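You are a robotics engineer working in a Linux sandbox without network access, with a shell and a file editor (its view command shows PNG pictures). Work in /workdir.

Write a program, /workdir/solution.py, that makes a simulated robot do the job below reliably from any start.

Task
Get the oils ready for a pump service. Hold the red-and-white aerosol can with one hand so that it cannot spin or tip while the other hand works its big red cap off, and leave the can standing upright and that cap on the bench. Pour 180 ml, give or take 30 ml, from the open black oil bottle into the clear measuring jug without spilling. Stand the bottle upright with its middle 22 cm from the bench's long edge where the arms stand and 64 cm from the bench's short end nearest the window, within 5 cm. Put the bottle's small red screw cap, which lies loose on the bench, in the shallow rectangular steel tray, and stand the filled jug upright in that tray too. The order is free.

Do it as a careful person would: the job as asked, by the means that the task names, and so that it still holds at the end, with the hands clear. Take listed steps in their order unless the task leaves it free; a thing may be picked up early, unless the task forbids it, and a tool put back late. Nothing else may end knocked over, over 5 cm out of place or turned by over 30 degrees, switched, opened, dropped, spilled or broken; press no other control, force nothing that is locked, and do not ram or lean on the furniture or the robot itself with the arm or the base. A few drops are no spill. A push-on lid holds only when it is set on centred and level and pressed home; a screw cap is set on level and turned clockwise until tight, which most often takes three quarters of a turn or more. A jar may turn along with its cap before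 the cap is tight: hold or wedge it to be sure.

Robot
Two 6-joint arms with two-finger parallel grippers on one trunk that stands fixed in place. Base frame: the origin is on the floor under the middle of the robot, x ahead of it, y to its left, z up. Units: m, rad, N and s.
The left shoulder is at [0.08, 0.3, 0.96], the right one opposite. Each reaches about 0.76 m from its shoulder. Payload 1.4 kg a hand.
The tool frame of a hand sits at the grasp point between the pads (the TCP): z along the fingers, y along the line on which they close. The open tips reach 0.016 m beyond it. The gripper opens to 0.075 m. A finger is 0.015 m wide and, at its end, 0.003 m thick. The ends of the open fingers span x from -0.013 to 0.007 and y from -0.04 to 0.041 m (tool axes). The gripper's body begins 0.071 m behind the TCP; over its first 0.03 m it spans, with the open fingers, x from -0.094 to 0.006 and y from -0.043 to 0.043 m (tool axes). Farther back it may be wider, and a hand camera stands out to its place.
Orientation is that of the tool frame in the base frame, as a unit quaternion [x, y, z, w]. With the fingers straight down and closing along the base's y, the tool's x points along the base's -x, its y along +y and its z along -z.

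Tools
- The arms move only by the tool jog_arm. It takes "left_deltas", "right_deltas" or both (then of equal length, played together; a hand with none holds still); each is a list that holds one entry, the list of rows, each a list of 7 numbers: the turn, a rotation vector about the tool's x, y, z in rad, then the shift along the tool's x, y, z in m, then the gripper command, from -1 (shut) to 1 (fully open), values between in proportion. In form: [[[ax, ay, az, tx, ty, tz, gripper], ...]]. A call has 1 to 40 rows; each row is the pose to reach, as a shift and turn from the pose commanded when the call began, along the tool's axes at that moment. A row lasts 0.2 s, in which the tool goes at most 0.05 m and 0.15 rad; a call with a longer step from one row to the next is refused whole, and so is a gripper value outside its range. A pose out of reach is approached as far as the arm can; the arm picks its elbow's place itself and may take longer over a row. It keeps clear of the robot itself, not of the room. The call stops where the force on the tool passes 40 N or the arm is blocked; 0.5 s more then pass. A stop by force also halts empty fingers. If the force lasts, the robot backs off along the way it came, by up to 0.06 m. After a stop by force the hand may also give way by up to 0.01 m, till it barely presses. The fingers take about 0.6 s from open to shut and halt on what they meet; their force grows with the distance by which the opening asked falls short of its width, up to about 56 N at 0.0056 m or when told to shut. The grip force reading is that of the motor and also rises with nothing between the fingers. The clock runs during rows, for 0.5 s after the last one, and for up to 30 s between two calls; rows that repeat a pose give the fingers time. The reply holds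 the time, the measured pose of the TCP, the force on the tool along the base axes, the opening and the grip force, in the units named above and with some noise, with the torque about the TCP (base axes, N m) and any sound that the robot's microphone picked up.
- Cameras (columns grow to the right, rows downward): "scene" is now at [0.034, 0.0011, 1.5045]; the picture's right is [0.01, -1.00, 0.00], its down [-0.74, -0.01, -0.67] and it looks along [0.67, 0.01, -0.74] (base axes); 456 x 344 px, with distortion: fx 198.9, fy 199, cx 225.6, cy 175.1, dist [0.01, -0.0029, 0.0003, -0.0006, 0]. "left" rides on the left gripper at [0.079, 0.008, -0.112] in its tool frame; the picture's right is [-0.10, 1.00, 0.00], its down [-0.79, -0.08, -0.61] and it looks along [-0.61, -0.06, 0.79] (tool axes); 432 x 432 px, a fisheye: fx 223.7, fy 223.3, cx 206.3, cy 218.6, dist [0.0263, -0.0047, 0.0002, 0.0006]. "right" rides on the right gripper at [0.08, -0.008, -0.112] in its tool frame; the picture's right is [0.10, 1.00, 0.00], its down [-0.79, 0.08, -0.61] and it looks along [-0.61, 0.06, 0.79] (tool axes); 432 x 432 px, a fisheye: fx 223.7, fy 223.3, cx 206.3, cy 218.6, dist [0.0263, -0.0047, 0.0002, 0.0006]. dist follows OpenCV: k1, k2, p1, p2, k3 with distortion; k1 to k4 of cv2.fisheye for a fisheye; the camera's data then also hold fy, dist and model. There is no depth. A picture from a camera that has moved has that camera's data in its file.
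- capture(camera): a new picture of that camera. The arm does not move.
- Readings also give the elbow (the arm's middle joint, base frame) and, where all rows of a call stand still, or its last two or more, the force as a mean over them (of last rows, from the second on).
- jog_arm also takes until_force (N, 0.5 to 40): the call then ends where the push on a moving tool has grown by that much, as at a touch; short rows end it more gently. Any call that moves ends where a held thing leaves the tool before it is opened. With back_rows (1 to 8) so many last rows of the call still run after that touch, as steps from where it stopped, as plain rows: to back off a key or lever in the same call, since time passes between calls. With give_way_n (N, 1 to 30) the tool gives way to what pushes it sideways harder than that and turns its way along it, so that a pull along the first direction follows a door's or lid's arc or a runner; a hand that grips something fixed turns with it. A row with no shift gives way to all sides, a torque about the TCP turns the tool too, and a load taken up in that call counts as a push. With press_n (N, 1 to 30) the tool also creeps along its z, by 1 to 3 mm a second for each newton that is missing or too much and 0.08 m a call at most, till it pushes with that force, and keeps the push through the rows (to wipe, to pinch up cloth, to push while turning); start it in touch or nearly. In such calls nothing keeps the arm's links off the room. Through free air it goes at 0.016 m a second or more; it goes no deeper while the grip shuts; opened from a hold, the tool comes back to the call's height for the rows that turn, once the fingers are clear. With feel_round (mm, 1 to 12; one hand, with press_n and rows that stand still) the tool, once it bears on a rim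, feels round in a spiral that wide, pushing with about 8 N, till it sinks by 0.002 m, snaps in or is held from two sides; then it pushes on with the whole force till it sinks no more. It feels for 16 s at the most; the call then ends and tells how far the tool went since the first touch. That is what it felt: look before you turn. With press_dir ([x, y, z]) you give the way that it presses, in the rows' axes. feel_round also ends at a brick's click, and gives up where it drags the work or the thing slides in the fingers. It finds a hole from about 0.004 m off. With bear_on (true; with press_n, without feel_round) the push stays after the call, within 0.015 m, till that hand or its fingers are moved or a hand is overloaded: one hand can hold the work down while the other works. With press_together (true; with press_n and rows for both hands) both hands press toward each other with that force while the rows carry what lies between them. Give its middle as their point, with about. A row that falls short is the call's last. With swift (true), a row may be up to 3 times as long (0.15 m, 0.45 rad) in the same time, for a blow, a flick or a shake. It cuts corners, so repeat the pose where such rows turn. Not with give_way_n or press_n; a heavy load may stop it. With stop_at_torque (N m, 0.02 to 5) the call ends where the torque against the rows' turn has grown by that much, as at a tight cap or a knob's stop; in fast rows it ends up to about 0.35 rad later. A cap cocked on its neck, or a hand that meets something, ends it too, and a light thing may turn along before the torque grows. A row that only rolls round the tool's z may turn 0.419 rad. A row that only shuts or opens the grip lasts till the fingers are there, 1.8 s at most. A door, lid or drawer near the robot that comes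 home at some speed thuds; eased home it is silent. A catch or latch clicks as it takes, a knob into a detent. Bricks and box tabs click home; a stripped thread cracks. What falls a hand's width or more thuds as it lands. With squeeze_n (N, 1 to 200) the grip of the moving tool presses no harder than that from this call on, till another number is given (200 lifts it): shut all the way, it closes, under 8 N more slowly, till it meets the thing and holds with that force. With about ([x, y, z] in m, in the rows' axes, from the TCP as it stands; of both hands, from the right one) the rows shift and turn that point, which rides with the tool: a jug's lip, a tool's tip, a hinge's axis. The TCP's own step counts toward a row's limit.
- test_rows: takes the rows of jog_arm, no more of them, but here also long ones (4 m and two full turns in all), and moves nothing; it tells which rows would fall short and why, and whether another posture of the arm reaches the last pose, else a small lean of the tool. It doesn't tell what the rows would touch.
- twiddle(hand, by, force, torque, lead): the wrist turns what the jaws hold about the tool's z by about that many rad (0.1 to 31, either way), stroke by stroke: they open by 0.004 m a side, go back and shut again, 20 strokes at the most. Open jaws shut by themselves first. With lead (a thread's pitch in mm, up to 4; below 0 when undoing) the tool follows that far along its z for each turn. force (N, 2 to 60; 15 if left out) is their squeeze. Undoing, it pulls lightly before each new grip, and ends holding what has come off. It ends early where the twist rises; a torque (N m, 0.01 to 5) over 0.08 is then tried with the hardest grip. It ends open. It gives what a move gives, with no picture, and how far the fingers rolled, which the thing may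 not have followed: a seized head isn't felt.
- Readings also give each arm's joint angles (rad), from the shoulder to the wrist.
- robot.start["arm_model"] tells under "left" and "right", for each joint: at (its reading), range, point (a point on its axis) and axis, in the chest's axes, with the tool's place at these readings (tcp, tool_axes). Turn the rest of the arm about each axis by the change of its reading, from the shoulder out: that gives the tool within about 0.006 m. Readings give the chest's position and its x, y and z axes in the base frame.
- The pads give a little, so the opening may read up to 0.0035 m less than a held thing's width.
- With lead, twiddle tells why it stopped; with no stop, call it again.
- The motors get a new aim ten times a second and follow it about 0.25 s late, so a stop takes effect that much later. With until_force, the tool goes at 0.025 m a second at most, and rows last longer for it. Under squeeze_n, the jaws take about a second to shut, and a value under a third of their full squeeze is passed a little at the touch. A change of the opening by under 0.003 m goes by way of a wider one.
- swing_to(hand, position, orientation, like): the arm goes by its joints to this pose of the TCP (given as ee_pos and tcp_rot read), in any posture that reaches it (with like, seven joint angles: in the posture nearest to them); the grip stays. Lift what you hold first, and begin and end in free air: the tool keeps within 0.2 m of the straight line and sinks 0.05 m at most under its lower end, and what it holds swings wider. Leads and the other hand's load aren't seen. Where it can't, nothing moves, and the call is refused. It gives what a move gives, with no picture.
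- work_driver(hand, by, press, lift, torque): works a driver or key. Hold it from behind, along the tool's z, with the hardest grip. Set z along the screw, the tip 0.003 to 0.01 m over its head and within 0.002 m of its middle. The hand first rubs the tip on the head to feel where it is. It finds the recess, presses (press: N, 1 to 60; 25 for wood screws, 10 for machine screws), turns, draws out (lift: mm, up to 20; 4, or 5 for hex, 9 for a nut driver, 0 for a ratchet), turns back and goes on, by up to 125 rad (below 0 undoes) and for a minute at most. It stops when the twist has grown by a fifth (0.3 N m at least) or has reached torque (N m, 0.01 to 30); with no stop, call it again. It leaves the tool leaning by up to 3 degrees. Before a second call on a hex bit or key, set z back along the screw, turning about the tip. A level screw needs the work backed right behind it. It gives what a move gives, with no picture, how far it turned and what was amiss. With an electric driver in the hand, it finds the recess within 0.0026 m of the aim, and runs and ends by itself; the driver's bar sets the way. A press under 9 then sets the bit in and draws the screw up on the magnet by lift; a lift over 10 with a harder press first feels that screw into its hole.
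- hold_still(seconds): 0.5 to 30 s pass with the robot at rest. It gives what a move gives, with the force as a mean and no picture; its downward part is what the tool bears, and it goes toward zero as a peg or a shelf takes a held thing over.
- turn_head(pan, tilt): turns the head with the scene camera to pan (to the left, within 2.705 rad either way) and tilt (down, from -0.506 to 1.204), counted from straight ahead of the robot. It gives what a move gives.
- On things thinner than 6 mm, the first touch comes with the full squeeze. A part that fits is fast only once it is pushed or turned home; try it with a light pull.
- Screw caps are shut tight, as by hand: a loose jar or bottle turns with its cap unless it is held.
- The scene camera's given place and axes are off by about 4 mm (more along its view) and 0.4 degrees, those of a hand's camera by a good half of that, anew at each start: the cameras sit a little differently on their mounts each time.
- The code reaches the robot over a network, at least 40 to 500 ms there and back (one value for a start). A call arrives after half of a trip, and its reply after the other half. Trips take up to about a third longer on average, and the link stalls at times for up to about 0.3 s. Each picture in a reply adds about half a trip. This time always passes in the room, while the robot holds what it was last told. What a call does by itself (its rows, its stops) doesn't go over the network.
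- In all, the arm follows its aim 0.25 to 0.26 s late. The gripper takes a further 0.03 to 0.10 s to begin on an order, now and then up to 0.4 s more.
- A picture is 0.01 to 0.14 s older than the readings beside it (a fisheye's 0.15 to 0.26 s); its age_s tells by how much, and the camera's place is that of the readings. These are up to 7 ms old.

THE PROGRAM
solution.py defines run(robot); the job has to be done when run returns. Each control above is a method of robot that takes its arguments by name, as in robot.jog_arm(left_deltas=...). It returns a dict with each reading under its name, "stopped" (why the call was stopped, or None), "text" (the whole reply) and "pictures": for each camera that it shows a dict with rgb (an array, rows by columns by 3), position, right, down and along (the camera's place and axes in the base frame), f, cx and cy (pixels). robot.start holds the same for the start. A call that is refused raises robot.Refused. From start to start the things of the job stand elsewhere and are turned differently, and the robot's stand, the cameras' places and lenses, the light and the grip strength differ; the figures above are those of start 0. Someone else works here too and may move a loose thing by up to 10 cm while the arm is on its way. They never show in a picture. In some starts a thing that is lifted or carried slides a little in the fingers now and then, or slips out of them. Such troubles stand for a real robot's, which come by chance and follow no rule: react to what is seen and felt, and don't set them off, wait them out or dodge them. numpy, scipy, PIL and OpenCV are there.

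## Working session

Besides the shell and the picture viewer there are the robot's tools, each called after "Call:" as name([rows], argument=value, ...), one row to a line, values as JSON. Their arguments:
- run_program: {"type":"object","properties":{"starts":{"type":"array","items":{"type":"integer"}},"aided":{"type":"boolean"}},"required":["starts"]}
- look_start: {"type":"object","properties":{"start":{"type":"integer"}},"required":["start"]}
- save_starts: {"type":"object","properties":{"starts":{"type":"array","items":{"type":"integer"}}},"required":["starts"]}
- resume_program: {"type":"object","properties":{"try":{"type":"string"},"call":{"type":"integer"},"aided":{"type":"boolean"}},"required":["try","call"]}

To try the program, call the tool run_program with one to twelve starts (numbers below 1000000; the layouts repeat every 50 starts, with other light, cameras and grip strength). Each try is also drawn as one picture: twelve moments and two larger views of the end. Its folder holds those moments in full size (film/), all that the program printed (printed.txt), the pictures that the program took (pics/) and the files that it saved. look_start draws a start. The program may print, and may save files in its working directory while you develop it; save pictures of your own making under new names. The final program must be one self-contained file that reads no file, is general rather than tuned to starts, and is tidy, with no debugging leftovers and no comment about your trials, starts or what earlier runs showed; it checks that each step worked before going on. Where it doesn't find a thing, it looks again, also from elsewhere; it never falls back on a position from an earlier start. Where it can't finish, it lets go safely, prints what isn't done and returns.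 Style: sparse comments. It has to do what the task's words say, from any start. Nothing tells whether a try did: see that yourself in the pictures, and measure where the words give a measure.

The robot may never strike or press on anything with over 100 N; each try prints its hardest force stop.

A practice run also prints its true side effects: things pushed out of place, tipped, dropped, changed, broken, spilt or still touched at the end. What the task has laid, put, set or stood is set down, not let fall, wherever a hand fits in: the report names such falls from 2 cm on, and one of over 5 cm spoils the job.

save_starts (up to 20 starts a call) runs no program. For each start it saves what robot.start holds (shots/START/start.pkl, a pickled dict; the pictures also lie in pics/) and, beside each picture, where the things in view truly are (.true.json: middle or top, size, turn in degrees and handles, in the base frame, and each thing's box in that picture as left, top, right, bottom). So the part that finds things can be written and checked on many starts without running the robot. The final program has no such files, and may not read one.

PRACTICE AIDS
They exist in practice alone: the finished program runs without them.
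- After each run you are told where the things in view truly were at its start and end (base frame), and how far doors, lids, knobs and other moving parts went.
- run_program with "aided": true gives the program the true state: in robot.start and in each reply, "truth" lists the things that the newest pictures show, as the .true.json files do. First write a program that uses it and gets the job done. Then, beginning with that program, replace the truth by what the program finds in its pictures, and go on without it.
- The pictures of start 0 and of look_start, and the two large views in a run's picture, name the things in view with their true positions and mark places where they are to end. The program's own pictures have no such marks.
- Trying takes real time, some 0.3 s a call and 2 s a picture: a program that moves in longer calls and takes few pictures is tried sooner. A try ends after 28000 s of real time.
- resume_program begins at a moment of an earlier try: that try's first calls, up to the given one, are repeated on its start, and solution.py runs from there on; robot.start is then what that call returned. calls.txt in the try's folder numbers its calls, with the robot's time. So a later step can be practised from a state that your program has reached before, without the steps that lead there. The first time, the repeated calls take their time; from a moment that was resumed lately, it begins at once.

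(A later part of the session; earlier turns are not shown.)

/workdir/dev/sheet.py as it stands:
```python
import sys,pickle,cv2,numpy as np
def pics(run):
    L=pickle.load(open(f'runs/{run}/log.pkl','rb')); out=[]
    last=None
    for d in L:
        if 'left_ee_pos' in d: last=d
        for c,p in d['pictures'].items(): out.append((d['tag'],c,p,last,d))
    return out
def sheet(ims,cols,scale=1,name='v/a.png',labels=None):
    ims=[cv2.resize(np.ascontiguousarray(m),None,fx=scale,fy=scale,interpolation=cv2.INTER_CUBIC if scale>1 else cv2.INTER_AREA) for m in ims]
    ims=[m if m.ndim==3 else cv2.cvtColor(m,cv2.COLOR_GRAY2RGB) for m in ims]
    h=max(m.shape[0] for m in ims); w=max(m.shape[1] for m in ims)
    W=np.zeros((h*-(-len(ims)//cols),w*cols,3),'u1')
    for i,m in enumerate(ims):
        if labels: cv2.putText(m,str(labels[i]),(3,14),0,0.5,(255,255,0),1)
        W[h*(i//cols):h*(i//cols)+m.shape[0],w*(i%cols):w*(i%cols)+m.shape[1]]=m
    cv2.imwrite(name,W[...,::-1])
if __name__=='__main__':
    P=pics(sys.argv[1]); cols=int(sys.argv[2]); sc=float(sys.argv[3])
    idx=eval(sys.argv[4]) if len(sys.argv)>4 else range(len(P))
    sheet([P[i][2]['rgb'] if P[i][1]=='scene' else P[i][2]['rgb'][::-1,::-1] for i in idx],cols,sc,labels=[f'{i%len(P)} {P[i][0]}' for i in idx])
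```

```bash
cd /workdir; cat > dev/ps.py <<'E'
import sys,glob,cv2,numpy as np
sys.path.insert(0,'/workdir/dev')
from sheet import sheet
run=sys.argv[1]; pics=sorted(glob.glob(f'/workdir/runs/{run}/pics/*.png'))
idx=eval(sys.argv[4])
ims=[]
for i in idx:
    im=cv2.imread(pics[i])[...,::-1]
    ims.append(np.ascontiguousarray(im if 'scene' in pics[i] else im[::-1,::-1]))
sheet(ims,int(sys.argv[2]),float(sys.argv[3]),labels=[str(i) for i in idx])
E
python dev/ps.py 037_start44 4 0.8 "[87,88,89,90,91,92,93,94,95,96,97,98]"; awk '$2>515 && $2<665' runs/037_start44/calls.txt | tr '\n' ';' | sed 's/ s / /g; s/jog_arm/j/g'
```

```text
261 516.2 j;262 517.2 swing_to;263 518.4 j;264 519.6 j;265 520.6 swing_to;266 520.9 capture;267 521.6 capture;268 522.1 capture;269 524.6 j;270 525.8 j;271 527.0 j;272 528.2 j;273 528.5 capture;274 529.3 capture;275 529.8 capture;276 531.5 j;277 532.6 j;278 533.8 j;279 535.4 j;280 536.8 j;281 541.8 j;282 546.6 j;283 547.6 j;284 547.9 capture;285 550.2 j;286 551.4 j;287 552.6 j;288 553.6 j;289 553.9 capture;290 556.1 j;291 557.2 j;292 559.0 j;293 561.2 j;294 562.8 j;295 565.0 j;296 566.6 j;297 568.8 j;298 570.4 j;299 572.6 j;300 575.8 j;301 578.0 j;302 579.6 j;303 581.4 j;304 583.8 j;305 584.8 swing_to;306 590.2 j;307 595.6 j;308 596.6 swing_to;309 597.5 swing_to;310 599.5 j;311 600.9 j;312 602.1 j;313 603.3 j;314 610.4 j;315 611.6 j;316 612.8 j;317 613.1 capture;318 613.8 capture;319 614.2 capture;320 615.9 j;321 617.1 j;322 618.7 j;323 620.0 j;324 621.4 j;325 622.8 j;326 624.2 j;327 625.6 j;328 627.0 j;329 628.4 j;330 629.8 j;331 631.6 j;332 634.2 j;333 635.2 swing_to;334 642.1 j;335 648.9 j;336 655.7 j;337 656.7 j;338 657.0 capture;339 659.5 capture;340 663.7 j;341 664.6 j;342 664.9 capture;
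```

View /workdir/v/a.png

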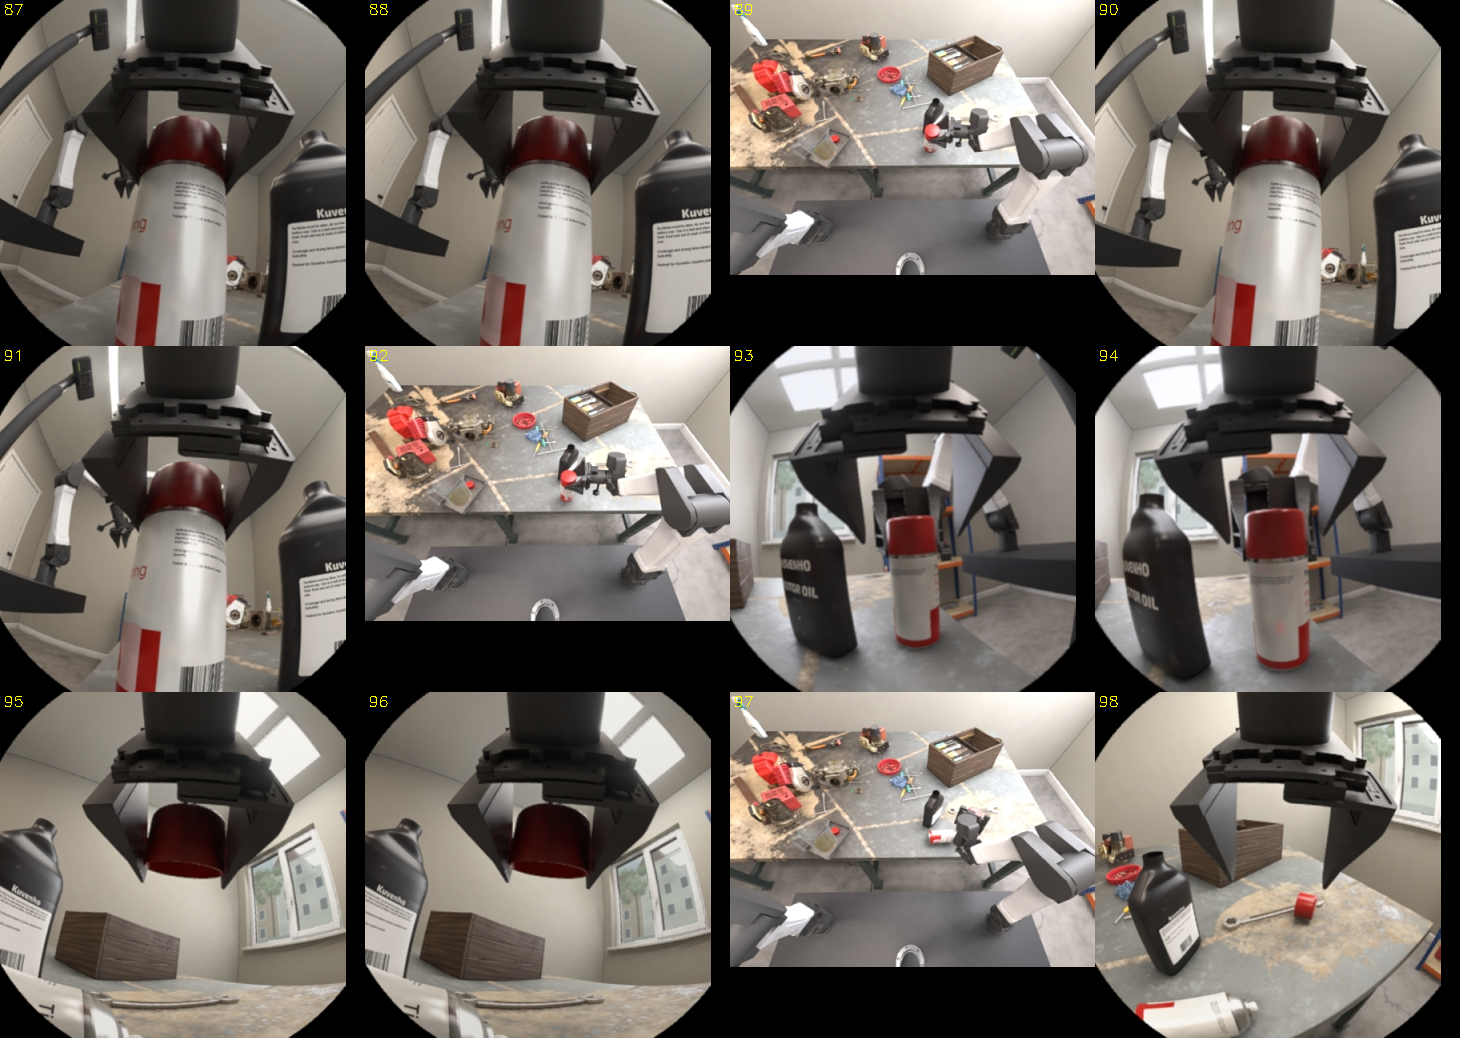

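```bash
cd /workdir; python dev/ps.py 037_start44 4 0.7 "[84,85,86,87]"; cp v/a.png v/b.png;  awk '$2>485 && $2<522' runs/037_start44/calls.txt | tr '\n' ';' | sed 's/ s / /g; s/jog_arm/j/g'; python dev/ps.py 037_start42 5 0.7 "[20,22,23,100,101,103,104,105,107,109,111,115,119,122,124]"
```

```text
243 486.8 j;244 488.0 j;245 489.0 j;246 489.3 capture;247 490.9 j;248 493.1 j;249 494.3 j;250 495.5 j;251 496.7 j;252 497.7 j;253 497.9 capture;254 500.3 j;255 501.5 j;256 503.3 j;257 505.3 j;258 506.7 j;259 507.9 j;260 508.2 capture;261 516.2 j;262 517.2 swing_to;263 518.4 j;264 519.6 j;265 520.6 swing_to;266 520.9 capture;267 521.6 capture;
```

View /workdir/v/b.png

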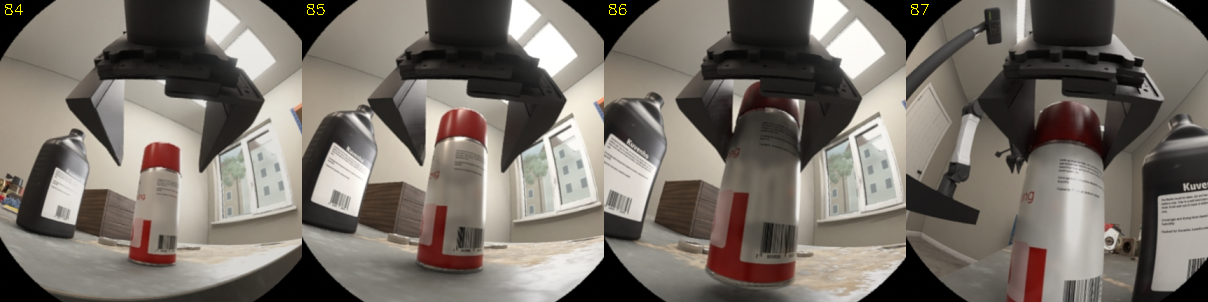

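View /workdir/v/a.png

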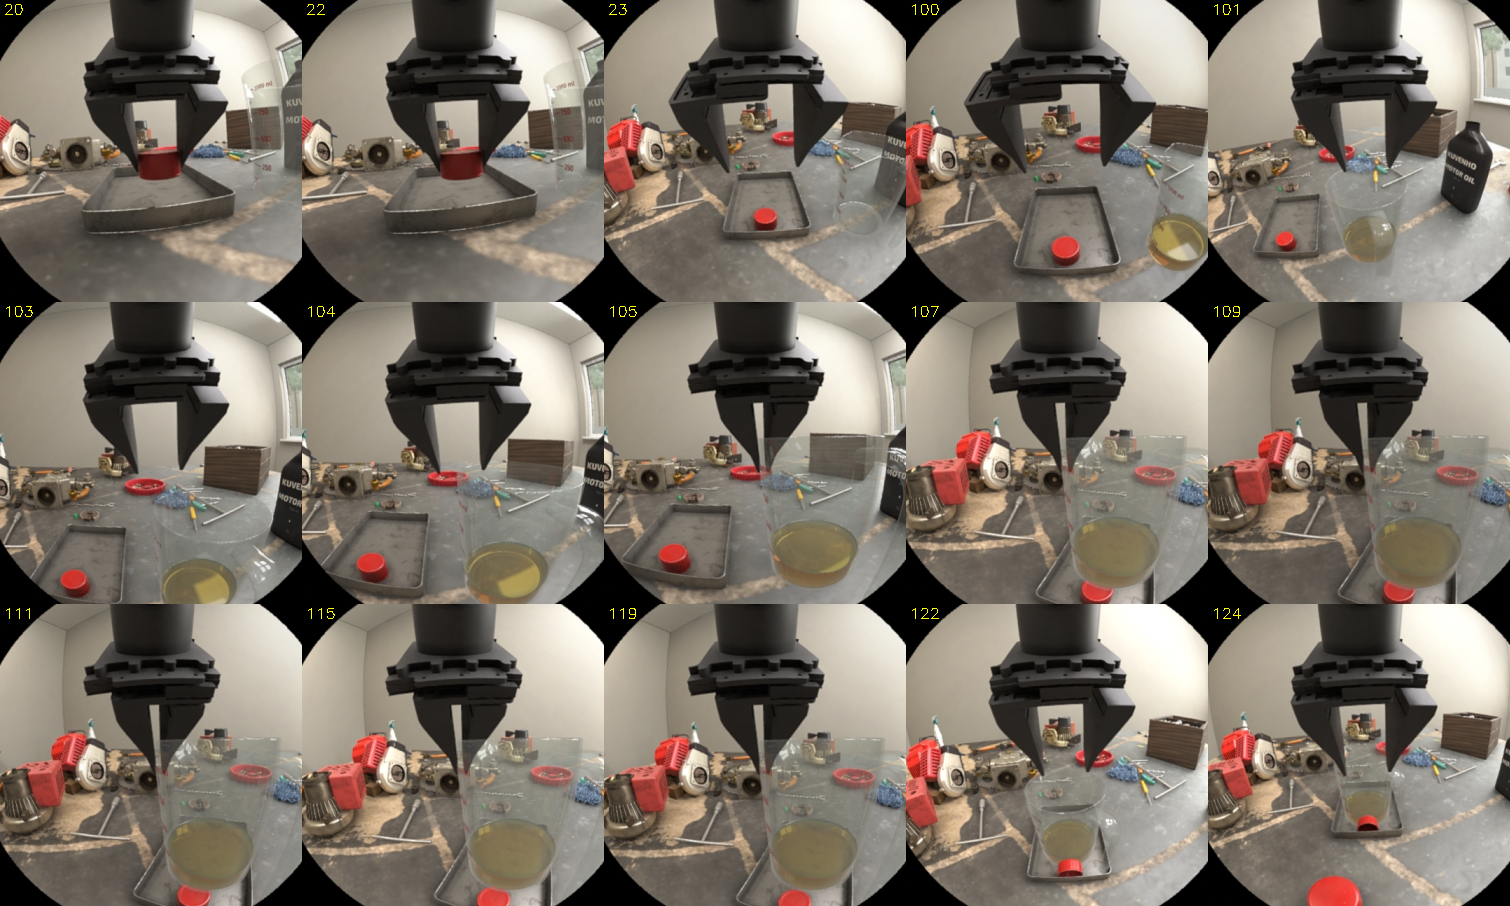

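```bash
cd /workdir; sed -n 1,312p dev/src/i_look.py | grep -v '#D$'
```

```text
# ---------------------------------------------------------------- keeping track of the bench

# How well a thing must fit a picture where it is expected, and anywhere else.
LEAST = {'can': 0.22, 'open can': 0.19, 'big cap': 0.22, 'small cap': 0.24, 'bottle': 0.21, 'jug': 0.23, 'tray': 0.25}
PLAIN = {'can': 0.3, 'open can': 0.29, 'big cap': 0.32, 'small cap': 0.42, 'bottle': 0.32, 'jug': 0.33, 'tray': 0.5}
SLIDE = 0.022
GLANCES = (0, 0.4, -0.4, 0.8, -0.8)


class Lookout:
    """Knows where the things are, and moves the arms about to keep it so."""

    def __init__(self, robot):
        self.robot, self.now = robot, robot.start
        self.calibration = Calibration()
        self.arms = {side: Arm(self, side) for side in SIDES}
        self.things, self.clutter = {}, []
        self.votes, self.alarms, self.misses = np.zeros(len(JUG_TURNS)), set(), Counter()

    def other(self, arm):
        return self.arms[SIDES[arm.side == 'left']]

    def holder(self, name):
        return next((arm for arm in self.arms.values() if arm.held is not None and arm.held is self.things.get(name)), None)

    def standing(self, without=None):
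        return [thing for name, thing in self.things.items() if thing is not without and not self.holder(name)]

    def space(self, arm, without=None):
        return Space(self.standing(without) + self.clutter, self.other(arm).balls())

    def in_tray(self, thing, margin=0.):
        tray = self.things.get('tray')
        return tray not in (None, thing) and (np.abs((thing.at - tray.at) @ turn(2, tray.yaw))[:2] < np.array([TRAY_X, TRAY_Y]) - margin).all()

    def travel(self, arm, goal):
        arm.follow(self.space(arm).route(arm.side, arm.aim, goal, arm.hand(), arm.held is not None))
        error = offset(arm.pose, arm.aim)
        if np.linalg.norm(error[:3]) > 0.018 or np.linalg.norm(error[3:]) > 0.06:
            arm.anchor()

    def park(self, arm):
        rest = fk(arm.side, [1.1 if arm.side == 'left' else -1.1, -0.3, 1.7, 0.9, 0, 0])
        if arm.held is None and np.abs(offset(arm.aim, rest)).max() > 0.05:
            arm.trim = np.zeros(6)
            self.travel(arm, rest)

    def vantages(self, arm, point, azimuths, ranges, elevations, steeper=0.2):
        """Hand poses whose camera sees a point a little below the fingertips, and how good each is."""
        azimuth, distance, elevation = grid(azimuths, ranges, elevations).T
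        eyes = point - distance[:, None] * aimed(azimuth, elevation)[..., 2]
        R = aimed(azimuth, elevation + steeper)
        poses = pose(eyes - R @ CAMERA_ON_HAND, R)
        score = self.space(arm).rate(arm.side, poses[:, None], arm.hand(), 0.05)
        sight = eyes[:, None] + (point - eyes)[:, None] * np.linspace(0, 0.9, 12)[:, None]
        others = Space([thing for thing in self.standing() if apart(thing.at, point) > 0.02 and thing.kind != 'tray'])
        return poses, np.where(score > 0.01, score - 0.5 * np.maximum(0.05 - others.gap(sight, 0), 0), -1)

    def overlook(self, arm, point, azimuth, elevation=0.75, distance=0.27):
        azimuths = azimuth + np.linspace(-1.2, 1.2, 13)
        ranges, elevations = [0.27, 0.32, 0.38], [0.5, 0.65, 0.8, 0.95]
        poses, score = self.vantages(arm, point, azimuths, ranges, elevations)
        score -= np.abs(grid(azimuths, ranges, elevations) - [azimuth, distance, elevation]) @ [0.015, 0.05, 0.02]
        if score.max() < -0.5:
            raise Cramped('no place to look from')
        self.travel(arm, poses[score.argmax()])
        arm.wait(1)

    def snap(self, arm=None, subject=None):
        """A picture from a hand's camera, or from the head's, with what the robot itself covers of it."""
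        camera = arm.side if arm else 'scene'
        view = View(self.robot.capture(camera=camera)['pictures'][camera])
        if arm:
            view.T = self.calibration.hand_camera(camera, arm.q, view.read)
            view.free = view.without([apply(view.T @ np.linalg.inv(view.read) @ arm.read, part) for part in hand_solids(arm.width)])
        else:
            view.T = self.calibration.scene_camera(view.read)
        for each in self.arms.values():
            if each is not arm:
                view.covers += arm_solids(each.side, ik(each.side, each.pose), each.width)
            if each.held not in (None, subject):
                view.covers.append(apply(each.pose @ each.hold, skin(each.held.kind)))
        return view

    def solids(self, without=None):
        return [apply(thing.frame, skin(thing.kind)) for thing in self.standing(without) if thing.kind not in ('jug', 'tray')]

    def sight(self, view, thing):
        far = np.linalg.norm(thing.middle - view.eye) + 0.03
        return Sight(view, [cover for cover in view.covers + self.solids(thing) if np.linalg.norm(cover.mean(0) - view.eye) < far])

    def bench_map(self):
        """The bench's top as the head's camera saw it at the start, and where it was in view."""
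        self.scene.T = self.calibration.scene_camera(self.scene.read)
        known = (PLANE[..., 0] > self.edge + 0.01) & (PLANE[..., 0] < self.edge + 0.9) & (PLANE[..., 1] > self.end + 0.02) & self.scene.inside(PLANE)
        return sample(log_grey(self.scene.rgb), self.scene.project(PLANE), cv2.INTER_CUBIC), known

    def register(self, arm, view):
        """Aligns a hand's picture with the bench's map and learns the arm's errors from it."""
        bench, known = self.bench_map()
        free, view.free = view.free, view.without(view.covers + self.solids())
        found = self.calibration.count(arm.side) > 1 and align(view, view.T, bench, known, self.scene.eye)
        found = found or align(view, align_roughly(view, bench, known), bench, known, self.scene.eye)
        view.free = free
        if not found:
            return False
        before = self.calibration.offsets(arm.side).copy()
        self.calibration.add(arm.side, arm.q, view.read, found[0], found[1], found[2] @ np.kron(np.eye(2), self.scene.T[:3, :3]))
        arm.aim = fk(arm.side, ik(arm.side, arm.aim) + self.calibration.offsets(arm.side) - before)
        view.T = self.calibration.hand_camera(arm.side, arm.q, view.read)
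        return True

    def vacant(self, thing, places):
        """The places on the bench where no other thing stands."""
        others = Space([other for other in self.standing(thing) if other.kind != 'tray'])
        room = 0.015 if thing.kind == 'tray' else 0.6 * BLOCKS[thing.kind][0, 2:5].max()
        return places[(others.gap(places[:, None], room) > 0) & (places[:, 0] > self.edge)]

    def candidates(self, view, thing):
        """Where in the arms' reach the head's camera sees something like this thing."""
        pitch = PITCH[thing.kind]
        places = grid(np.arange(self.edge + 0.02, self.edge + 0.37, pitch), np.arange(-0.55, 0.55, pitch), [BENCH_Z])
        finds = Sight(view, view.covers + self.solids(thing)).search(thing, self.vacant(thing, places), 4)
        finds.sort(key=lambda find: 0.1 * abs(find.thing.at[1]) - find.score)
        return [find.thing for find in finds if find.quality > LEAST[thing.kind]]

    def track(self, sight, thing, lift=0.):
        """The thing's best fit: near its place, or else as far off as someone may have moved it."""
        def around(radius):
            steps = grid(*[np.arange(-radius, radius + 1e-6, PITCH[thing.kind])] * 2, [0])
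            return thing.at + steps[np.linalg.norm(steps, axis=1) <= radius]

        find = sight.search(thing, around(0.02), 2)[0] if thing.kind == 'jug' else sight.refine(thing, 0.006, lift)
        if find.quality < LEAST[thing.kind] + 0.15:
            far = sight.search(thing, self.vacant(thing, around(0.135)))[0]
            if far.share > 0.5 and far.quality > find.quality + 0.04:
                return far
            # A faint fit counts for more where nothing else around fits better.
            if apart(far.thing.at, find.thing.at) < 0.01:
                find.score *= 1.3
        return find

    def favour_turn(self, strength):
        self.votes = strength * np.exp(-(wrap(JUG_TURNS - self.things['jug'].yaw) / 0.15) ** 2)

    def vote(self, sight, at):
        """Adds a view's say on which way the jug is turned, and tells whether that is settled."""
        jug, self.votes = self.things['jug'], self.votes + sight.jug_turn(at)
        jug.yaw = JUG_TURNS[self.votes.argmax()]
        return self.votes.max() - self.votes[np.abs(wrap(JUG_TURNS - jug.yaw)) > 0.4].max() > 0.3

    def update(self, view, thing, trust, lift=0.):
        """Takes a thing's place from a view, as far as that is trusted. Tells whether it is 'there', 'moved', 'missing' or 'hidden'."""
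        if thing.lean.any():
            return 'there'
        sight = self.sight(view, thing)
        if not lift:
            thing.at[2] = BENCH_Z + TRAY_FLOOR * self.in_tray(thing)
        if sight.match(sight.cues(thing), thing.frame[None], 0.002)[1, 0] < (0.3 if trust == 1 else 0.55):
            return 'hidden'
        find = self.track(sight, thing, lift)
        shift, twist = find.thing.at - thing.at, wrap(find.thing.yaw - thing.yaw, np.pi)
        moved_off = np.linalg.norm(shift) > 0.025 or abs(twist) > 0.4
        least = (PLAIN if moved_off else LEAST)[thing.kind]
        if find.quality < least:
            return 'missing' if trust == 1 or find.quality < 0.6 * least or moved_off and thing.kind == 'jug' else 'hidden'
        if moved_off and trust < 1 and sight.refine(thing, 0.004, 0.004).quality > LEAST[thing.kind] + 0.03:
            return 'hidden'
        if moved_off and not trust and (view.fisheye or thing in self.alarms):
            return 'missing'
        share = 1 if moved_off or trust == 1 else trust * min((find.quality - least) / 0.25, 1)
        thing.at, thing.yaw = thing.at + share * shift, thing.yaw + share * twist
        if moved_off and thing.kind == 'jug':
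            self.favour_turn(0.1)
        if moved_off or trust:
            settled = trust > 0 and (thing.kind != 'jug' or self.in_tray(thing, 0.04) or self.vote(sight, find.thing.at))
            thing.sure = settled and (trust == 1 or not moved_off)
        return 'moved' if moved_off else 'there'

    def review(self, arm, focus=None, head=True):
        """Looks over the bench with a hand's camera and the head's; tells whether all is as it was thought to be."""
        view = self.snap(arm)
        trust = 0.5 * (arm.held is None and self.register(arm, view))
        reach = min(0.45, 3.5 * (view.eye[2] - BENCH_Z))
        states = {thing: self.update(view, thing, 1 if thing is focus else trust) if thing is focus or np.linalg.norm(thing.middle - view.eye) < reach else 'hidden'
                  for thing in self.standing()}
        unclear = [thing for thing, state in states.items() if state in ('hidden', 'missing') and thing is not focus]
        if head and unclear:
            view = self.snap()
            states.update({thing: state for thing in unclear if (state := self.update(view, thing, 0)) != 'hidden'})
        if states.get(focus) == 'hidden':
            states[focus] = 'missing'
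        missing = {thing for thing, state in states.items() if state == 'missing' and (thing is focus or thing not in self.alarms)}
        self.alarms |= missing | {thing for thing, state in states.items() if state == 'moved'}
        for thing in missing:
            thing.sure = False
        return not missing and 'moved' not in states.values()

    def confirm(self, arm, thing):
        """A close look that refines a thing's place as this hand sees it."""
        state = self.update(self.snap(arm), thing, 1, 0.004)
        thing.sure &= state == 'there'
        return state == 'there'

    def reseat(self, arm, cameras, play):
        """Finds how a held thing sits in the fingers, where it has some play and may have slid or swung; tells whether it was seen."""
        thing = arm.held
        cues, sigma, slides = cues_of(thing), np.array([play, play, 0.008, 0.001, 0.001]), np.linspace(0, 0.08, 5)
        if thing.kind == 'jug' and thing.oil:
            cues, sigma, slides = cues + [replace(JUG_MARKS, weight=0.25)], np.array([0.001, 0.001, 0.005, 0.06, 0.06]), [0, 0.01, 0.02]
        elif thing.kind in ('jug', 'small cap'):
            return False
        elif thing.kind == 'bottle':
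            cameras = cameras + [None] * (None not in cameras)
            if arm.width < 0.045:
                drop = NECK - np.linalg.inv(arm.hold)[2, 3]
                arm.slip(drop * (drop > SLIDE))
                slides = [arm.slid]
        frame, pinch = arm.pose @ arm.hold, np.linalg.inv(arm.hold)[:3, 3]
        sights = [self.sight(self.snap(camera, thing), replace(thing, at=frame[:3, 3])) for camera in cameras]

        def seats(x):
            R = rot(np.c_[x[:, 3:], np.zeros(len(x))])
            return pose(x[:, :3] + pinch - R @ pinch, R)

        def match(x, sharp):
            return sum(sight.match(cues, frame @ seats(x), sharp) for sight in sights)

        def merit(x, sharp):
            slid = arm.slid - x[:, 2]
            beyond = np.abs(slid - np.clip(slid, -0.01, slides[-1] + 0.01))
            return match(x, sharp)[0] - 0.005 * np.minimum(np.square(x / sigma), [9, 9, 7, 9, 9]).sum(1) - 20 * beyond

        starts = [0.] + [arm.slid - slide for slide in slides if abs(arm.slid - slide) > 0.005]
        fits = np.array([climb(merit, [0, 0, start, 0, 0], sigma, 0.007) for start in starts])
        best = fits[[merit(fits, 0.001).argmax()]]
        if Find(thing, *match(best, 0.001)[:, 0]).quality < 0.88 * LEAST[thing.kind]:
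            return False
        arm.hold, arm.slid = arm.hold @ seats(best)[0], arm.slid - best[0, 2]
        return True

    def check_hold(self, arm, cameras, play):
        seen = self.reseat(arm, cameras, play)
        if arm.slid > SLIDE:
            raise Trouble(f'the {arm.held.kind} has slid in the fingers')
        return seen

    def locate(self, thing, free):
        """Looks for a thing with the free hands: at its last place from several sides, then wherever the head's camera sees its like."""
        def seen():
            arm = min(free, key=lambda arm: apart(BASE[arm.side], thing.at))
            if len(free) == 2:
                self.park(self.other(arm))
            for azimuth in np.array([0, -1.3, 0.9, -0.6]) * np.sign(BASE[arm.side][1]):
                try:
                    self.overlook(arm, thing.middle, azimuth, 0.85)
                except Cramped:
                    continue
                before = self.votes
                self.review(arm, thing, head=False)
                if thing.sure or (azimuth and self.votes is before):
                    break
            return thing.sure

        if seen():
            return True
        last = thing.at, thing.yaw
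        for arm in free:
            self.park(arm)
        for guess in self.candidates(self.snap(), thing):
            thing.at, thing.yaw = guess.at, guess.yaw
            if apart(guess.at, last[0]) > 0.03 and seen():
                return True
        thing.at, thing.yaw = last
        return False

    def examine_jug(self, arm):
        """Looks from several sides whether the jug, which has slipped out of the fingers, leans on something."""
        jug, sights = self.things['jug'], []
        jug.lean, jug.sure = np.zeros(3), False
        self.clear_doubts()
        for azimuth in (0.7, 0, -1.1):
            self.overlook(arm, jug.middle, azimuth, 0.7)
            view = self.snap(arm)
            self.register(arm, view)
            sights.append(self.sight(view, jug))
        if stance := leaning(sights, jug):
            jug.at, jug.lean, jug.sure = *stance, True
        jug.fallen = jug.lean.any()

    def clear_doubts(self, needed=None):
        free = [arm for arm in self.arms.values() if arm.held is None]
        for thing in self.standing():
            if free and not thing.sure and (thing is needed or self.misses[thing] < 3):
                self.misses[thing] = 0 if self.locate(thing, free) else self.misses[thing] + 1
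            if thing is needed and not thing.sure:
                raise Trouble(f'the {thing.kind} was not found')
```

```bash
cd /workdir; cat dev/src/c_things.py dev/src/d_plan.py | grep -v '#D$'
```

```text
# ---------------------------------------------------------------- the things

CAN_R, CAN_TOP, BIG_CAP_FOOT, BIG_CAP_H = 0.033, 0.161, 0.130, 0.046
JUG_H, JUG_FLOOR, JUG_INNER, JUG_WALL, JUG_TAPER = 0.145, 0.0025, 0.0475, 0.002, 0.075
TRAY_X, TRAY_Y, TRAY_H, TRAY_FLOOR = 0.092, 0.065, 0.022, 0.002
NECK, MOUTH = 0.215, 0.218

# Upright blocks with rounded corners: x, y, half length, half width, corner radius, bottom, top.
BLOCKS = {kind: np.array(blocks, float) for kind, blocks in {
    'can': [(0, 0, 0, 0, CAN_R, 0, BIG_CAP_FOOT + BIG_CAP_H)],
    'open can': [(0, 0, 0, 0, CAN_R, 0, CAN_TOP)],
    'big cap': [(0, 0, 0, 0, CAN_R, 0, BIG_CAP_H)],
    'small cap': [(0, 0, 0, 0, 0.02, 0, 0.022)],
    'bottle': [(0, 0, 0.0415, 0.012, 0.017, 0, 0.166), (0, 0, 0.027, 0.006, 0.019, 0.166, 0.19), (0, 0, 0, 0, 0.018, 0.19, 0.223)],
    'jug': [(0, 0, 0, 0, 0.052, 0, 0.035), (0, 0, 0, 0, 0.061, 0.035, JUG_H), (0.08, 0, 0.021, 0.01, 0, 0.03, 0.14), (-0.058, 0, 0, 0, 0.014, 0.125, JUG_H)],
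    'tray': [(x, 0, 0, TRAY_Y, 0.003, 0, TRAY_H) for x in (-TRAY_X, TRAY_X)] + [(0, y, TRAY_X, 0, 0.003, 0, TRAY_H) for y in (-TRAY_Y, TRAY_Y)],
    'clutter': [(1, 0, 1, 2, 0, 0, 0.14)],
}.items()}


def section(half_x, half_y, radius, z, n=24):
    u = heading((np.arange(n) + 0.5) * 2 * np.pi / n)
    return np.sign(u) * [half_x, half_y, 0] + radius * u + z * UP


def skin(kind):
    """Points on the surface of a thing, in its own frame."""
    rings = [section(hx, hy, r, z, 12) + [x, y, 0] for x, y, hx, hy, r, z0, z1 in BLOCKS[kind]
             for z in np.linspace(z0, z1, 2 + int((z1 - z0) / 0.045))]
    sides = [(ring + np.roll(ring, 1, 0))[::3] / 2 for ring in rings]
    return np.vstack(rings + sides + [rings[0] / 2])


def laden(kind, hold, width):
    """Spheres in the tool frame that outline a hand with a thing in it."""
    points = apply(hold, skin(kind))
    return np.vstack([hand_balls(width), np.c_[points, np.zeros(len(points))]])


@dataclass(eq=False)
class Thing:
    """at is the middle of its foot, oil the depth in it, and sure whether a hand camera has last seen it there."""
    kind: str
    at: np.ndarray
    yaw: float = 0.
    oil: float = 0.
    sure: bool = False
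    fallen: bool = False
    lean: np.ndarray = field(default_factory=lambda: np.zeros(3))

    @property
    def frame(self):
        return pose(self.at, rot(self.lean) @ turn(2, self.yaw))

    @property
    def middle(self):
        return self.at + 0.5 * BLOCKS[self.kind][:, 6].max() * UP

    def gap(self, points):
        local, blocks = (points - self.at) @ self.frame[:3, :3], BLOCKS[self.kind]
        dx, dy = (np.abs(local[..., i, None] - blocks[:, i]) - blocks[:, i + 2] for i in (0, 1))
        flat = np.hypot(np.maximum(dx, 0), np.maximum(dy, 0)) + np.minimum(np.maximum(dx, dy), 0) - blocks[:, 4]
        high = local[..., 2, None] - blocks[:, 6]
        return (np.hypot(np.maximum(flat, 0), np.maximum(high, 0)) + np.minimum(np.maximum(flat, high), 0)).min(-1)


@dataclass
class Grips:
    """Ways to take one kind of thing: tool poses in its frame, and the level or downward ways in to them."""
    poses: np.ndarray
    ways: np.ndarray
    merit: np.ndarray
    opening: float
    width: float
    tolerance: float = 0.005


AZIMUTHS = np.arange(48) * np.pi / 24


def camera_drop(dip):
    return 0.098 * np.cos(dip) - 0.11 * np.sin(dip)


def can_grips():
    azimuth, dip = grid(AZIMUTHS, [0.14, 0.22, 0.3]).T
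    p = np.outer(np.maximum(camera_drop(dip) + 0.021, 0.085), UP) - 0.003 * heading(azimuth)
    return Grips(pose(p, aimed(azimuth, dip)), 0.1 * heading(azimuth), -0.04 * dip, OPEN, 0.065)


def cap_grasps(hold):
    """Grasps on the big cap from the side opposite the hand that holds the can."""
    azimuth, dip = grid([bearing(np.linalg.inv(hold)[:3, 2]) + np.pi], [0.5, 0.7]).T
    return Grips(pose((BIG_CAP_FOOT + 0.028) * UP - 0.007 * heading(azimuth), aimed(azimuth, dip)), 0.09 * heading(azimuth), 0.01 * dip, OPEN, 2 * CAN_R)


def bottle_grips():
    azimuth, dip = grid([0, np.pi], [0.15, 0.25, 0.35, 0.45]).T
    p = np.outer(np.maximum(camera_drop(dip) + 0.032, 0.09), UP) - (0.003 + 0.045 * dip[:, None]) * heading(azimuth)
    return Grips(pose(p, aimed(azimuth, dip)), 0.1 * heading(azimuth), -0.02 * dip, OPEN, 0.057)


def neck_grips():
    azimuth, dip = grid(AZIMUTHS, [0.35, 0.55, 0.75]).T
    return Grips(pose(NECK * UP - 0.003 * heading(azimuth), aimed(azimuth, dip)), 0.06 * heading(azimuth) - 0.04 * UP, 0 * dip, 0.065, 0.032)


def small_cap_grips():
    azimuth, dip = grid(AZIMUTHS, [0.73, 0.88, 1.05, 1.25]).T
    return Grips(pose(0.02 * UP - 0.005 * heading(azimuth), aimed(azimuth, dip)), 0.015 * heading(azimuth) - 0.07 * UP, 0 * dip, 0.065, 0.0385, 0.0025)


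def jug_grips():
    """Pinches on the wall, away from the handle and the spout."""
    azimuth, dip, side = grid(AZIMUTHS[np.abs(np.cos(AZIMUTHS)) > 0.7], [0.5, 0.62, 0.75, 0.95], [-1, 1]).T
    depth = np.minimum(0.006 + 0.016 * dip, 0.018)
    p = (JUG_INNER + JUG_TAPER * (JUG_H - 0.018)) * heading(azimuth + side * np.pi / 2) + np.outer(JUG_H - depth, UP)
    p += (0.5 * (depth + 0.007 / np.cos(dip)) / np.tan(dip) - 0.007)[:, None] * heading(azimuth)
    R = turn(2, azimuth) @ turn(0, -side * JUG_TAPER) @ aimed(0., dip)
    merit = -0.02 * np.sin(azimuth) ** 2 - 0.05 * np.maximum(0.75 - dip, 0)
    return Grips(pose(p, R), np.outer(np.ones_like(dip), -0.065 * UP), merit, 0.04, 0.007, 0.006)


# ---------------------------------------------------------------- planning

OUT_OF_REACH = {side: [] for side in SIDES}


def body_gap(points):
    """The distance to the plate that the arms stand on, to their feet and to the head's mast."""
    x, y, z = np.moveaxis(points, -1, 0)
    plate = np.hypot(np.maximum(x - 0.17, 0), np.maximum(z - 0.88, 0)) + np.minimum(np.maximum(x - 0.17, z - 0.88), 0)
    feet = np.sqrt((x - 0.06) ** 2 + (np.abs(y) - 0.3) ** 2 + np.maximum(z - 0.97, 0) ** 2) - 0.07
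    return np.min([plate, feet, np.hypot(x + 0.05, y) - 0.06], 0)


class Space:
    """What an arm has to keep clear of."""

    def __init__(self, things, other_arm=None):
        self.things, self.other_arm = things, other_arm

    def gap(self, centres, radii):
        gaps = [(thing.gap(centres) - radii).min(-1) for thing in self.things] + [np.ones(centres.shape[:-2])]
        if self.other_arm is not None:
            points, sizes = self.other_arm
            for group in (sizes == 0, sizes > 0):
                distance, nearest = cKDTree(points[group]).query(centres, distance_upper_bound=0.15)
                gaps.append((distance - np.r_[sizes[group], 0][nearest] - radii).min(-1) - 0.008)
        return np.min(gaps, 0)

    def clearance(self, side, q, centres, radii):
        gaps = [self.gap(centres, radii), (body_gap(centres) - radii)[..., 3:].min(-1)]
        return np.min(gaps + [0.3 * (np.abs(q - posture).max(-1) - 0.1) for posture in OUT_OF_REACH[side]], 0)

    def rate(self, side, paths, hand, enough=0.04):
        """For each path of tool poses: its clearance, with a little added for joints far from their ends."""
        q = ik(side, paths)
        free = slack(q).min(-1)
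        score = np.full(len(paths), -1.)
        for part in np.array_split(np.flatnonzero(free > 0.04), 1 + q.size // 3000):
            if len(part):
                gap = self.clearance(side, q[part], *arm_balls(side, q[part], hand)).min(-1)
                score[part] = np.minimum(gap, enough) + 0.04 * (np.minimum(free[part], 0.3) - 0.3)
        return score

    def route(self, side, start, goal, hand, carrying):
        """Tool poses from start to goal: straight and as low as may be when carrying, else by the joints."""
        margin, lowest = (0.022, 0.012) if carrying else (0.035, 0.035)

        def leg(a, b):
            if carrying:
                return line(a, b)
            qa, qb = ik(side, a), ik(side, b)
            n = int(max(np.abs(qb - qa).sum() / 0.13, np.abs(qb - qa)[:3].max() / 0.06)) + 1
            return fk(side, qa + np.outer(np.arange(1, n + 1) / n, qb - qa))

        def room(poses):
            q = ik(side, poses)
            centres, radii = arm_balls(side, q, hand)
            gap = np.minimum(self.clearance(side, q, centres, radii), ((centres[..., 2] - radii).min(-1) - BENCH_Z) * margin / lowest)
            return np.where(slack(q) > -0.03, gap, -1)

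        def detours():
            yield []
            rng, whole = np.random.default_rng(0), offset(start, goal)
            for aside in [-0.03, 0.03, -0.06, 0.06, -0.1, 0.1] * carrying:
                yield [moved(nudged(start, whole / 2), aside * heading(bearing(whole) + np.pi / 2))]
            for z in np.arange(min(start[2, 3], goal[2, 3]) + lowest, 1.26, lowest):
                yield [moved(T, (z - T[2, 3]) * UP) for T in (start, goal) if T[2, 3] < z - 0.005]
            for spread in np.linspace(0.3, 1.3, 150):
                yield [moved(nudged(start, whole * (t + spread * rng.uniform(-0.3, 0.3))), spread * rng.uniform([-0.15, -0.15, 0], [0.12, 0.15, 0.3])) for t in (0, 1)]

        ends = np.array([start, goal])
        at_ends, best = room(ends), (-1, None)
        for vias in detours():
            if vias and (room(np.array(vias)) < 0).any():
                continue
            stops = [start, *vias, goal]
            legs = [leg(a, b) for a, b in zip(stops, stops[1:])]
            path = np.concatenate(legs)
            away = np.linalg.norm(path[:, None, :3, 3] - ends[:, :3, 3], axis=-1)
            short = (room(path) - np.minimum((at_ends - 0.003 + 0.2 * away).min(-1), margin)).min()
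            if short > best[0]:
                best = short, legs
            if short >= 0:
                break
        if best[0] < -0.014:
            raise Cramped('no free way for the arm')
        return best[1]
```

```bash
cd /workdir; cat dev/src/h_arm.py | grep -v '#D$'; grep -n "def uncap" -A18 dev/src/k_job.py
```

```text
# ---------------------------------------------------------------- arm control

class Arm:
    """Drives one soft arm to true poses, allowing for its joint offsets, friction and load."""
    STICK = np.array([0.003, 0.01, 0.006, 0.006, 0.005, 0.004])

    def __init__(self, job, side):
        self.job, self.side = job, side
        self.opening, self.clearance, self.load, self.droop = OPEN, OPEN, 0., 0.102
        self.held, self.hold, self.lost, self.slid, self.way = None, np.eye(4), False, 0., None
        self.resync()

    def resync(self):
        """Takes the hand to hang from its command by its load alone."""
        q, self.aim = ik(self.side, self.read), self.pose
        self.command = fk(self.side, q - self.load * sag(self.side, q, self.centre(self.aim)))
        self.trim, self.drag = np.zeros(6), np.zeros(6)

    @property
    def read(self):
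        return pose(self.job.now[self.side + '_ee_pos'], Rotation.from_quat(self.job.now[self.side + '_tcp_rot']).as_matrix())

    @property
    def q(self):
        raw, mirror = self.job.now[self.side + '_joint angles'], -1 if self.side == 'left' else 1
        return np.array([mirror * raw[0], raw[1], raw[3], raw[4], mirror * (raw[5] - np.pi / 2), mirror * raw[6]])

    @property
    def pose(self):
        return self.job.calibration.correct(self.side, self.q, self.read)

    @property
    def width(self):
        return self.job.now[self.side + '_grip_width']

    @property
    def gripping(self):
        return self.held is not None and not self.lost and self.width > 0.0012

    def slip(self, drop):
        """Notes that the held thing hangs lower in the fingers by so much."""
        self.hold, self.slid = self.hold @ pose(-drop * UP, np.eye(3)), self.slid + drop

    def centre(self, tools):
        return apply(tools @ self.hold, 0.07 * UP[None])[..., 0, :]

    def hand(self):
        return hand_balls(self.opening) if self.held is None else laden(self.held.kind, self.hold, self.width)

    def balls(self):
        return arm_balls(self.side, ik(self.side, self.pose), self.hand())

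    def heed(self, reply, commands):
        self.job.now, self.command, stop = reply, commands[-1], reply['stopped']
        if not stop and 'out of reach' in reply['text'] and np.linalg.norm(offset(self.pose, self.aim)[:3]) > 0.015:
            OUT_OF_REACH[self.side].append(ik(self.side, self.pose))
            stop = 'its aim is out of reach'
        if stop:
            self.resync()
            self.droop *= 0.8 if self.load and 'blocked' in stop else 1
            other = self.job.other(self)
            self.lost |= 'left the tool' in stop and (other.held is None or other.gripping)
            raise Trouble(f'the {self.side} arm was stopped: {stop}')

    def jog(self, commands):
        commands = np.concatenate([line(a, b, 0.048, 0.145) for a, b in zip([self.command, *commands], commands)])
        for part in np.array_split(commands, 1 + (len(commands) - 1) // 40):
            local = np.linalg.inv(self.command) @ part
            rows = np.c_[rotvec(local[:, :3, :3]), local[:, :3, 3], np.full(len(part), 2 * self.opening / OPEN - 1)]
            self.heed(self.job.robot.jog_arm(**{self.side + '_deltas': [rows.tolist()]}), part)

    def swing(self, command):
        try:
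            reply = self.job.robot.swing_to(hand=self.side, position=command[:3, 3].tolist(), like=list(self.job.now[self.side + '_joint angles']),
                                            orientation=Rotation.from_matrix(command[:3, :3]).as_quat().tolist())
        except self.job.robot.Refused:
            return self.jog([command])
        self.heed(reply, command[None])

    def anchor(self):
        """Sets the command anew, since rows count from one that the robot itself may have shifted."""
        self.swing(self.command)

    def play(self, path, load=None):
        """Follows true poses, one a row, while the load that is allowed for goes over to the given one."""
        side, q = self.side, ik(self.side, path)
        loads = np.linspace(self.load, self.load if load is None else load, len(path) + 1)[1:]
        readings = q - self.job.calibration.offsets(side)
        motors = readings - loads[:, None] * sag(side, q, self.centre(path)) + self.trim
        for motor, step in zip(motors, np.diff(q, axis=0, prepend=ik(side, self.aim)[None])):
            self.drag = np.clip(self.drag + step, -np.maximum(self.STICK, -self.drag), np.maximum(self.STICK, self.drag))
            motor += self.drag
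        commands = fk(side, np.clip(motors, LOW, HIGH))
        self.aim, self.load = path[-1], loads[-1]
        # jog_arm takes a loaded hand that droops far from its command for blocked.
        if self.load and np.linalg.norm(offset(fk(side, readings[-1]), commands[-1])[3:]) > self.droop:
            for command in commands[::-2][::-1]:
                self.swing(command)
        else:
            self.jog(commands)

    def follow(self, legs):
        """Eases along each leg in turn."""
        path, last = [], self.aim
        for leg in legs:
            first, final = line(last, leg[0], 0.012, 0.04), line(leg[-2] if len(leg) > 1 else last, leg[-1], 0.008, 0.03)
            path += [final] if len(leg) == 1 else [first, leg[1:-1], final]
            last = leg[-1]
        self.play(np.concatenate(path))

    def slide(self, goal, step=0.008, load=None):
        self.play(line(self.aim, goal, step, 0.04), load)

    def wait(self, rows=2, load=None):
        self.play(np.array([self.aim] * rows), load)

    def settle(self, tolerance=0.0015, tries=3):
        """Trims away what the hand is off its aim, and tells whether it got there."""
        for _ in range(tries):
            error = offset(self.pose, self.aim)
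            if np.linalg.norm(error[:3]) < tolerance and np.linalg.norm(error[3:]) < 10 * tolerance:
                break
            self.trim = np.clip(self.trim + ik(self.side, self.aim) - ik(self.side, self.pose), -0.06, 0.06)
            self.wait()
        return np.linalg.norm(offset(self.pose, self.aim)[:3]) < 0.01

    def jaws(self, opening):
        if opening != self.opening:
            self.opening = opening
            self.wait(4)

137:    def uncap(self, need):
138-        can = self.things['can']
139-        if can.kind == 'can':
140-            self.put_can_back()
141-            holder = self.take_can(need)
142-            self.can_home, self.can_away = can.at.copy() if self.can_home is None else self.can_home, True
143-            self.present_can(holder)
144-            self.pull_cap(holder, self.other(holder))
145-        if puller := self.holder('big cap'):
146-            self.place(puller, lambda: self.free_places(puller.held, puller))
147-            self.park(puller)
148-        if self.can_away and not self.holder('can'):
149-            self.pick(can, can_grips(), SIDES[::-1], need, self.usable(can, can_grips(), self.can_places, 0.02))
150-        self.put_can_back()
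151-
152-    # The bottle
153-
154-    def bottle_places(self):
155-        spots, distance = spots_round(self.goal, [0.013, 0.025])
```

Call:
save_starts(starts=[40,41,42,43,44,45,46,47,48,49])

```text
shots/40: start.pkl, pics/000_scene.true.json, pics/000_right.true.json, pics/000_left.true.json
shots/41: start.pkl, pics/000_scene.true.json, pics/000_right.true.json, pics/000_left.true.json
shots/42: start.pkl, pics/000_scene.true.json, pics/000_right.true.json, pics/000_left.true.json
shots/43: start.pkl, pics/000_scene.true.json, pics/000_right.true.json, pics/000_left.true.json
shots/44: start.pkl, pics/000_scene.true.json, pics/000_right.true.json, pics/000_left.true.json
shots/45: start.pkl, pics/000_scene.true.json, pics/000_right.true.json, pics/000_left.true.json
shots/46: start.pkl, pics/000_scene.true.json, pics/000_right.true.json, pics/000_left.true.json
shots/47: start.pkl, pics/000_scene.true.json, pics/000_right.true.json, pics/000_left.true.json
shots/48: start.pkl, pics/000_scene.true.json, pics/000_right.true.json, pics/000_left.true.json
shots/49: start.pkl, pics/000_scene.true.json, pics/000_right.true.json, pics/000_left.true.json
```

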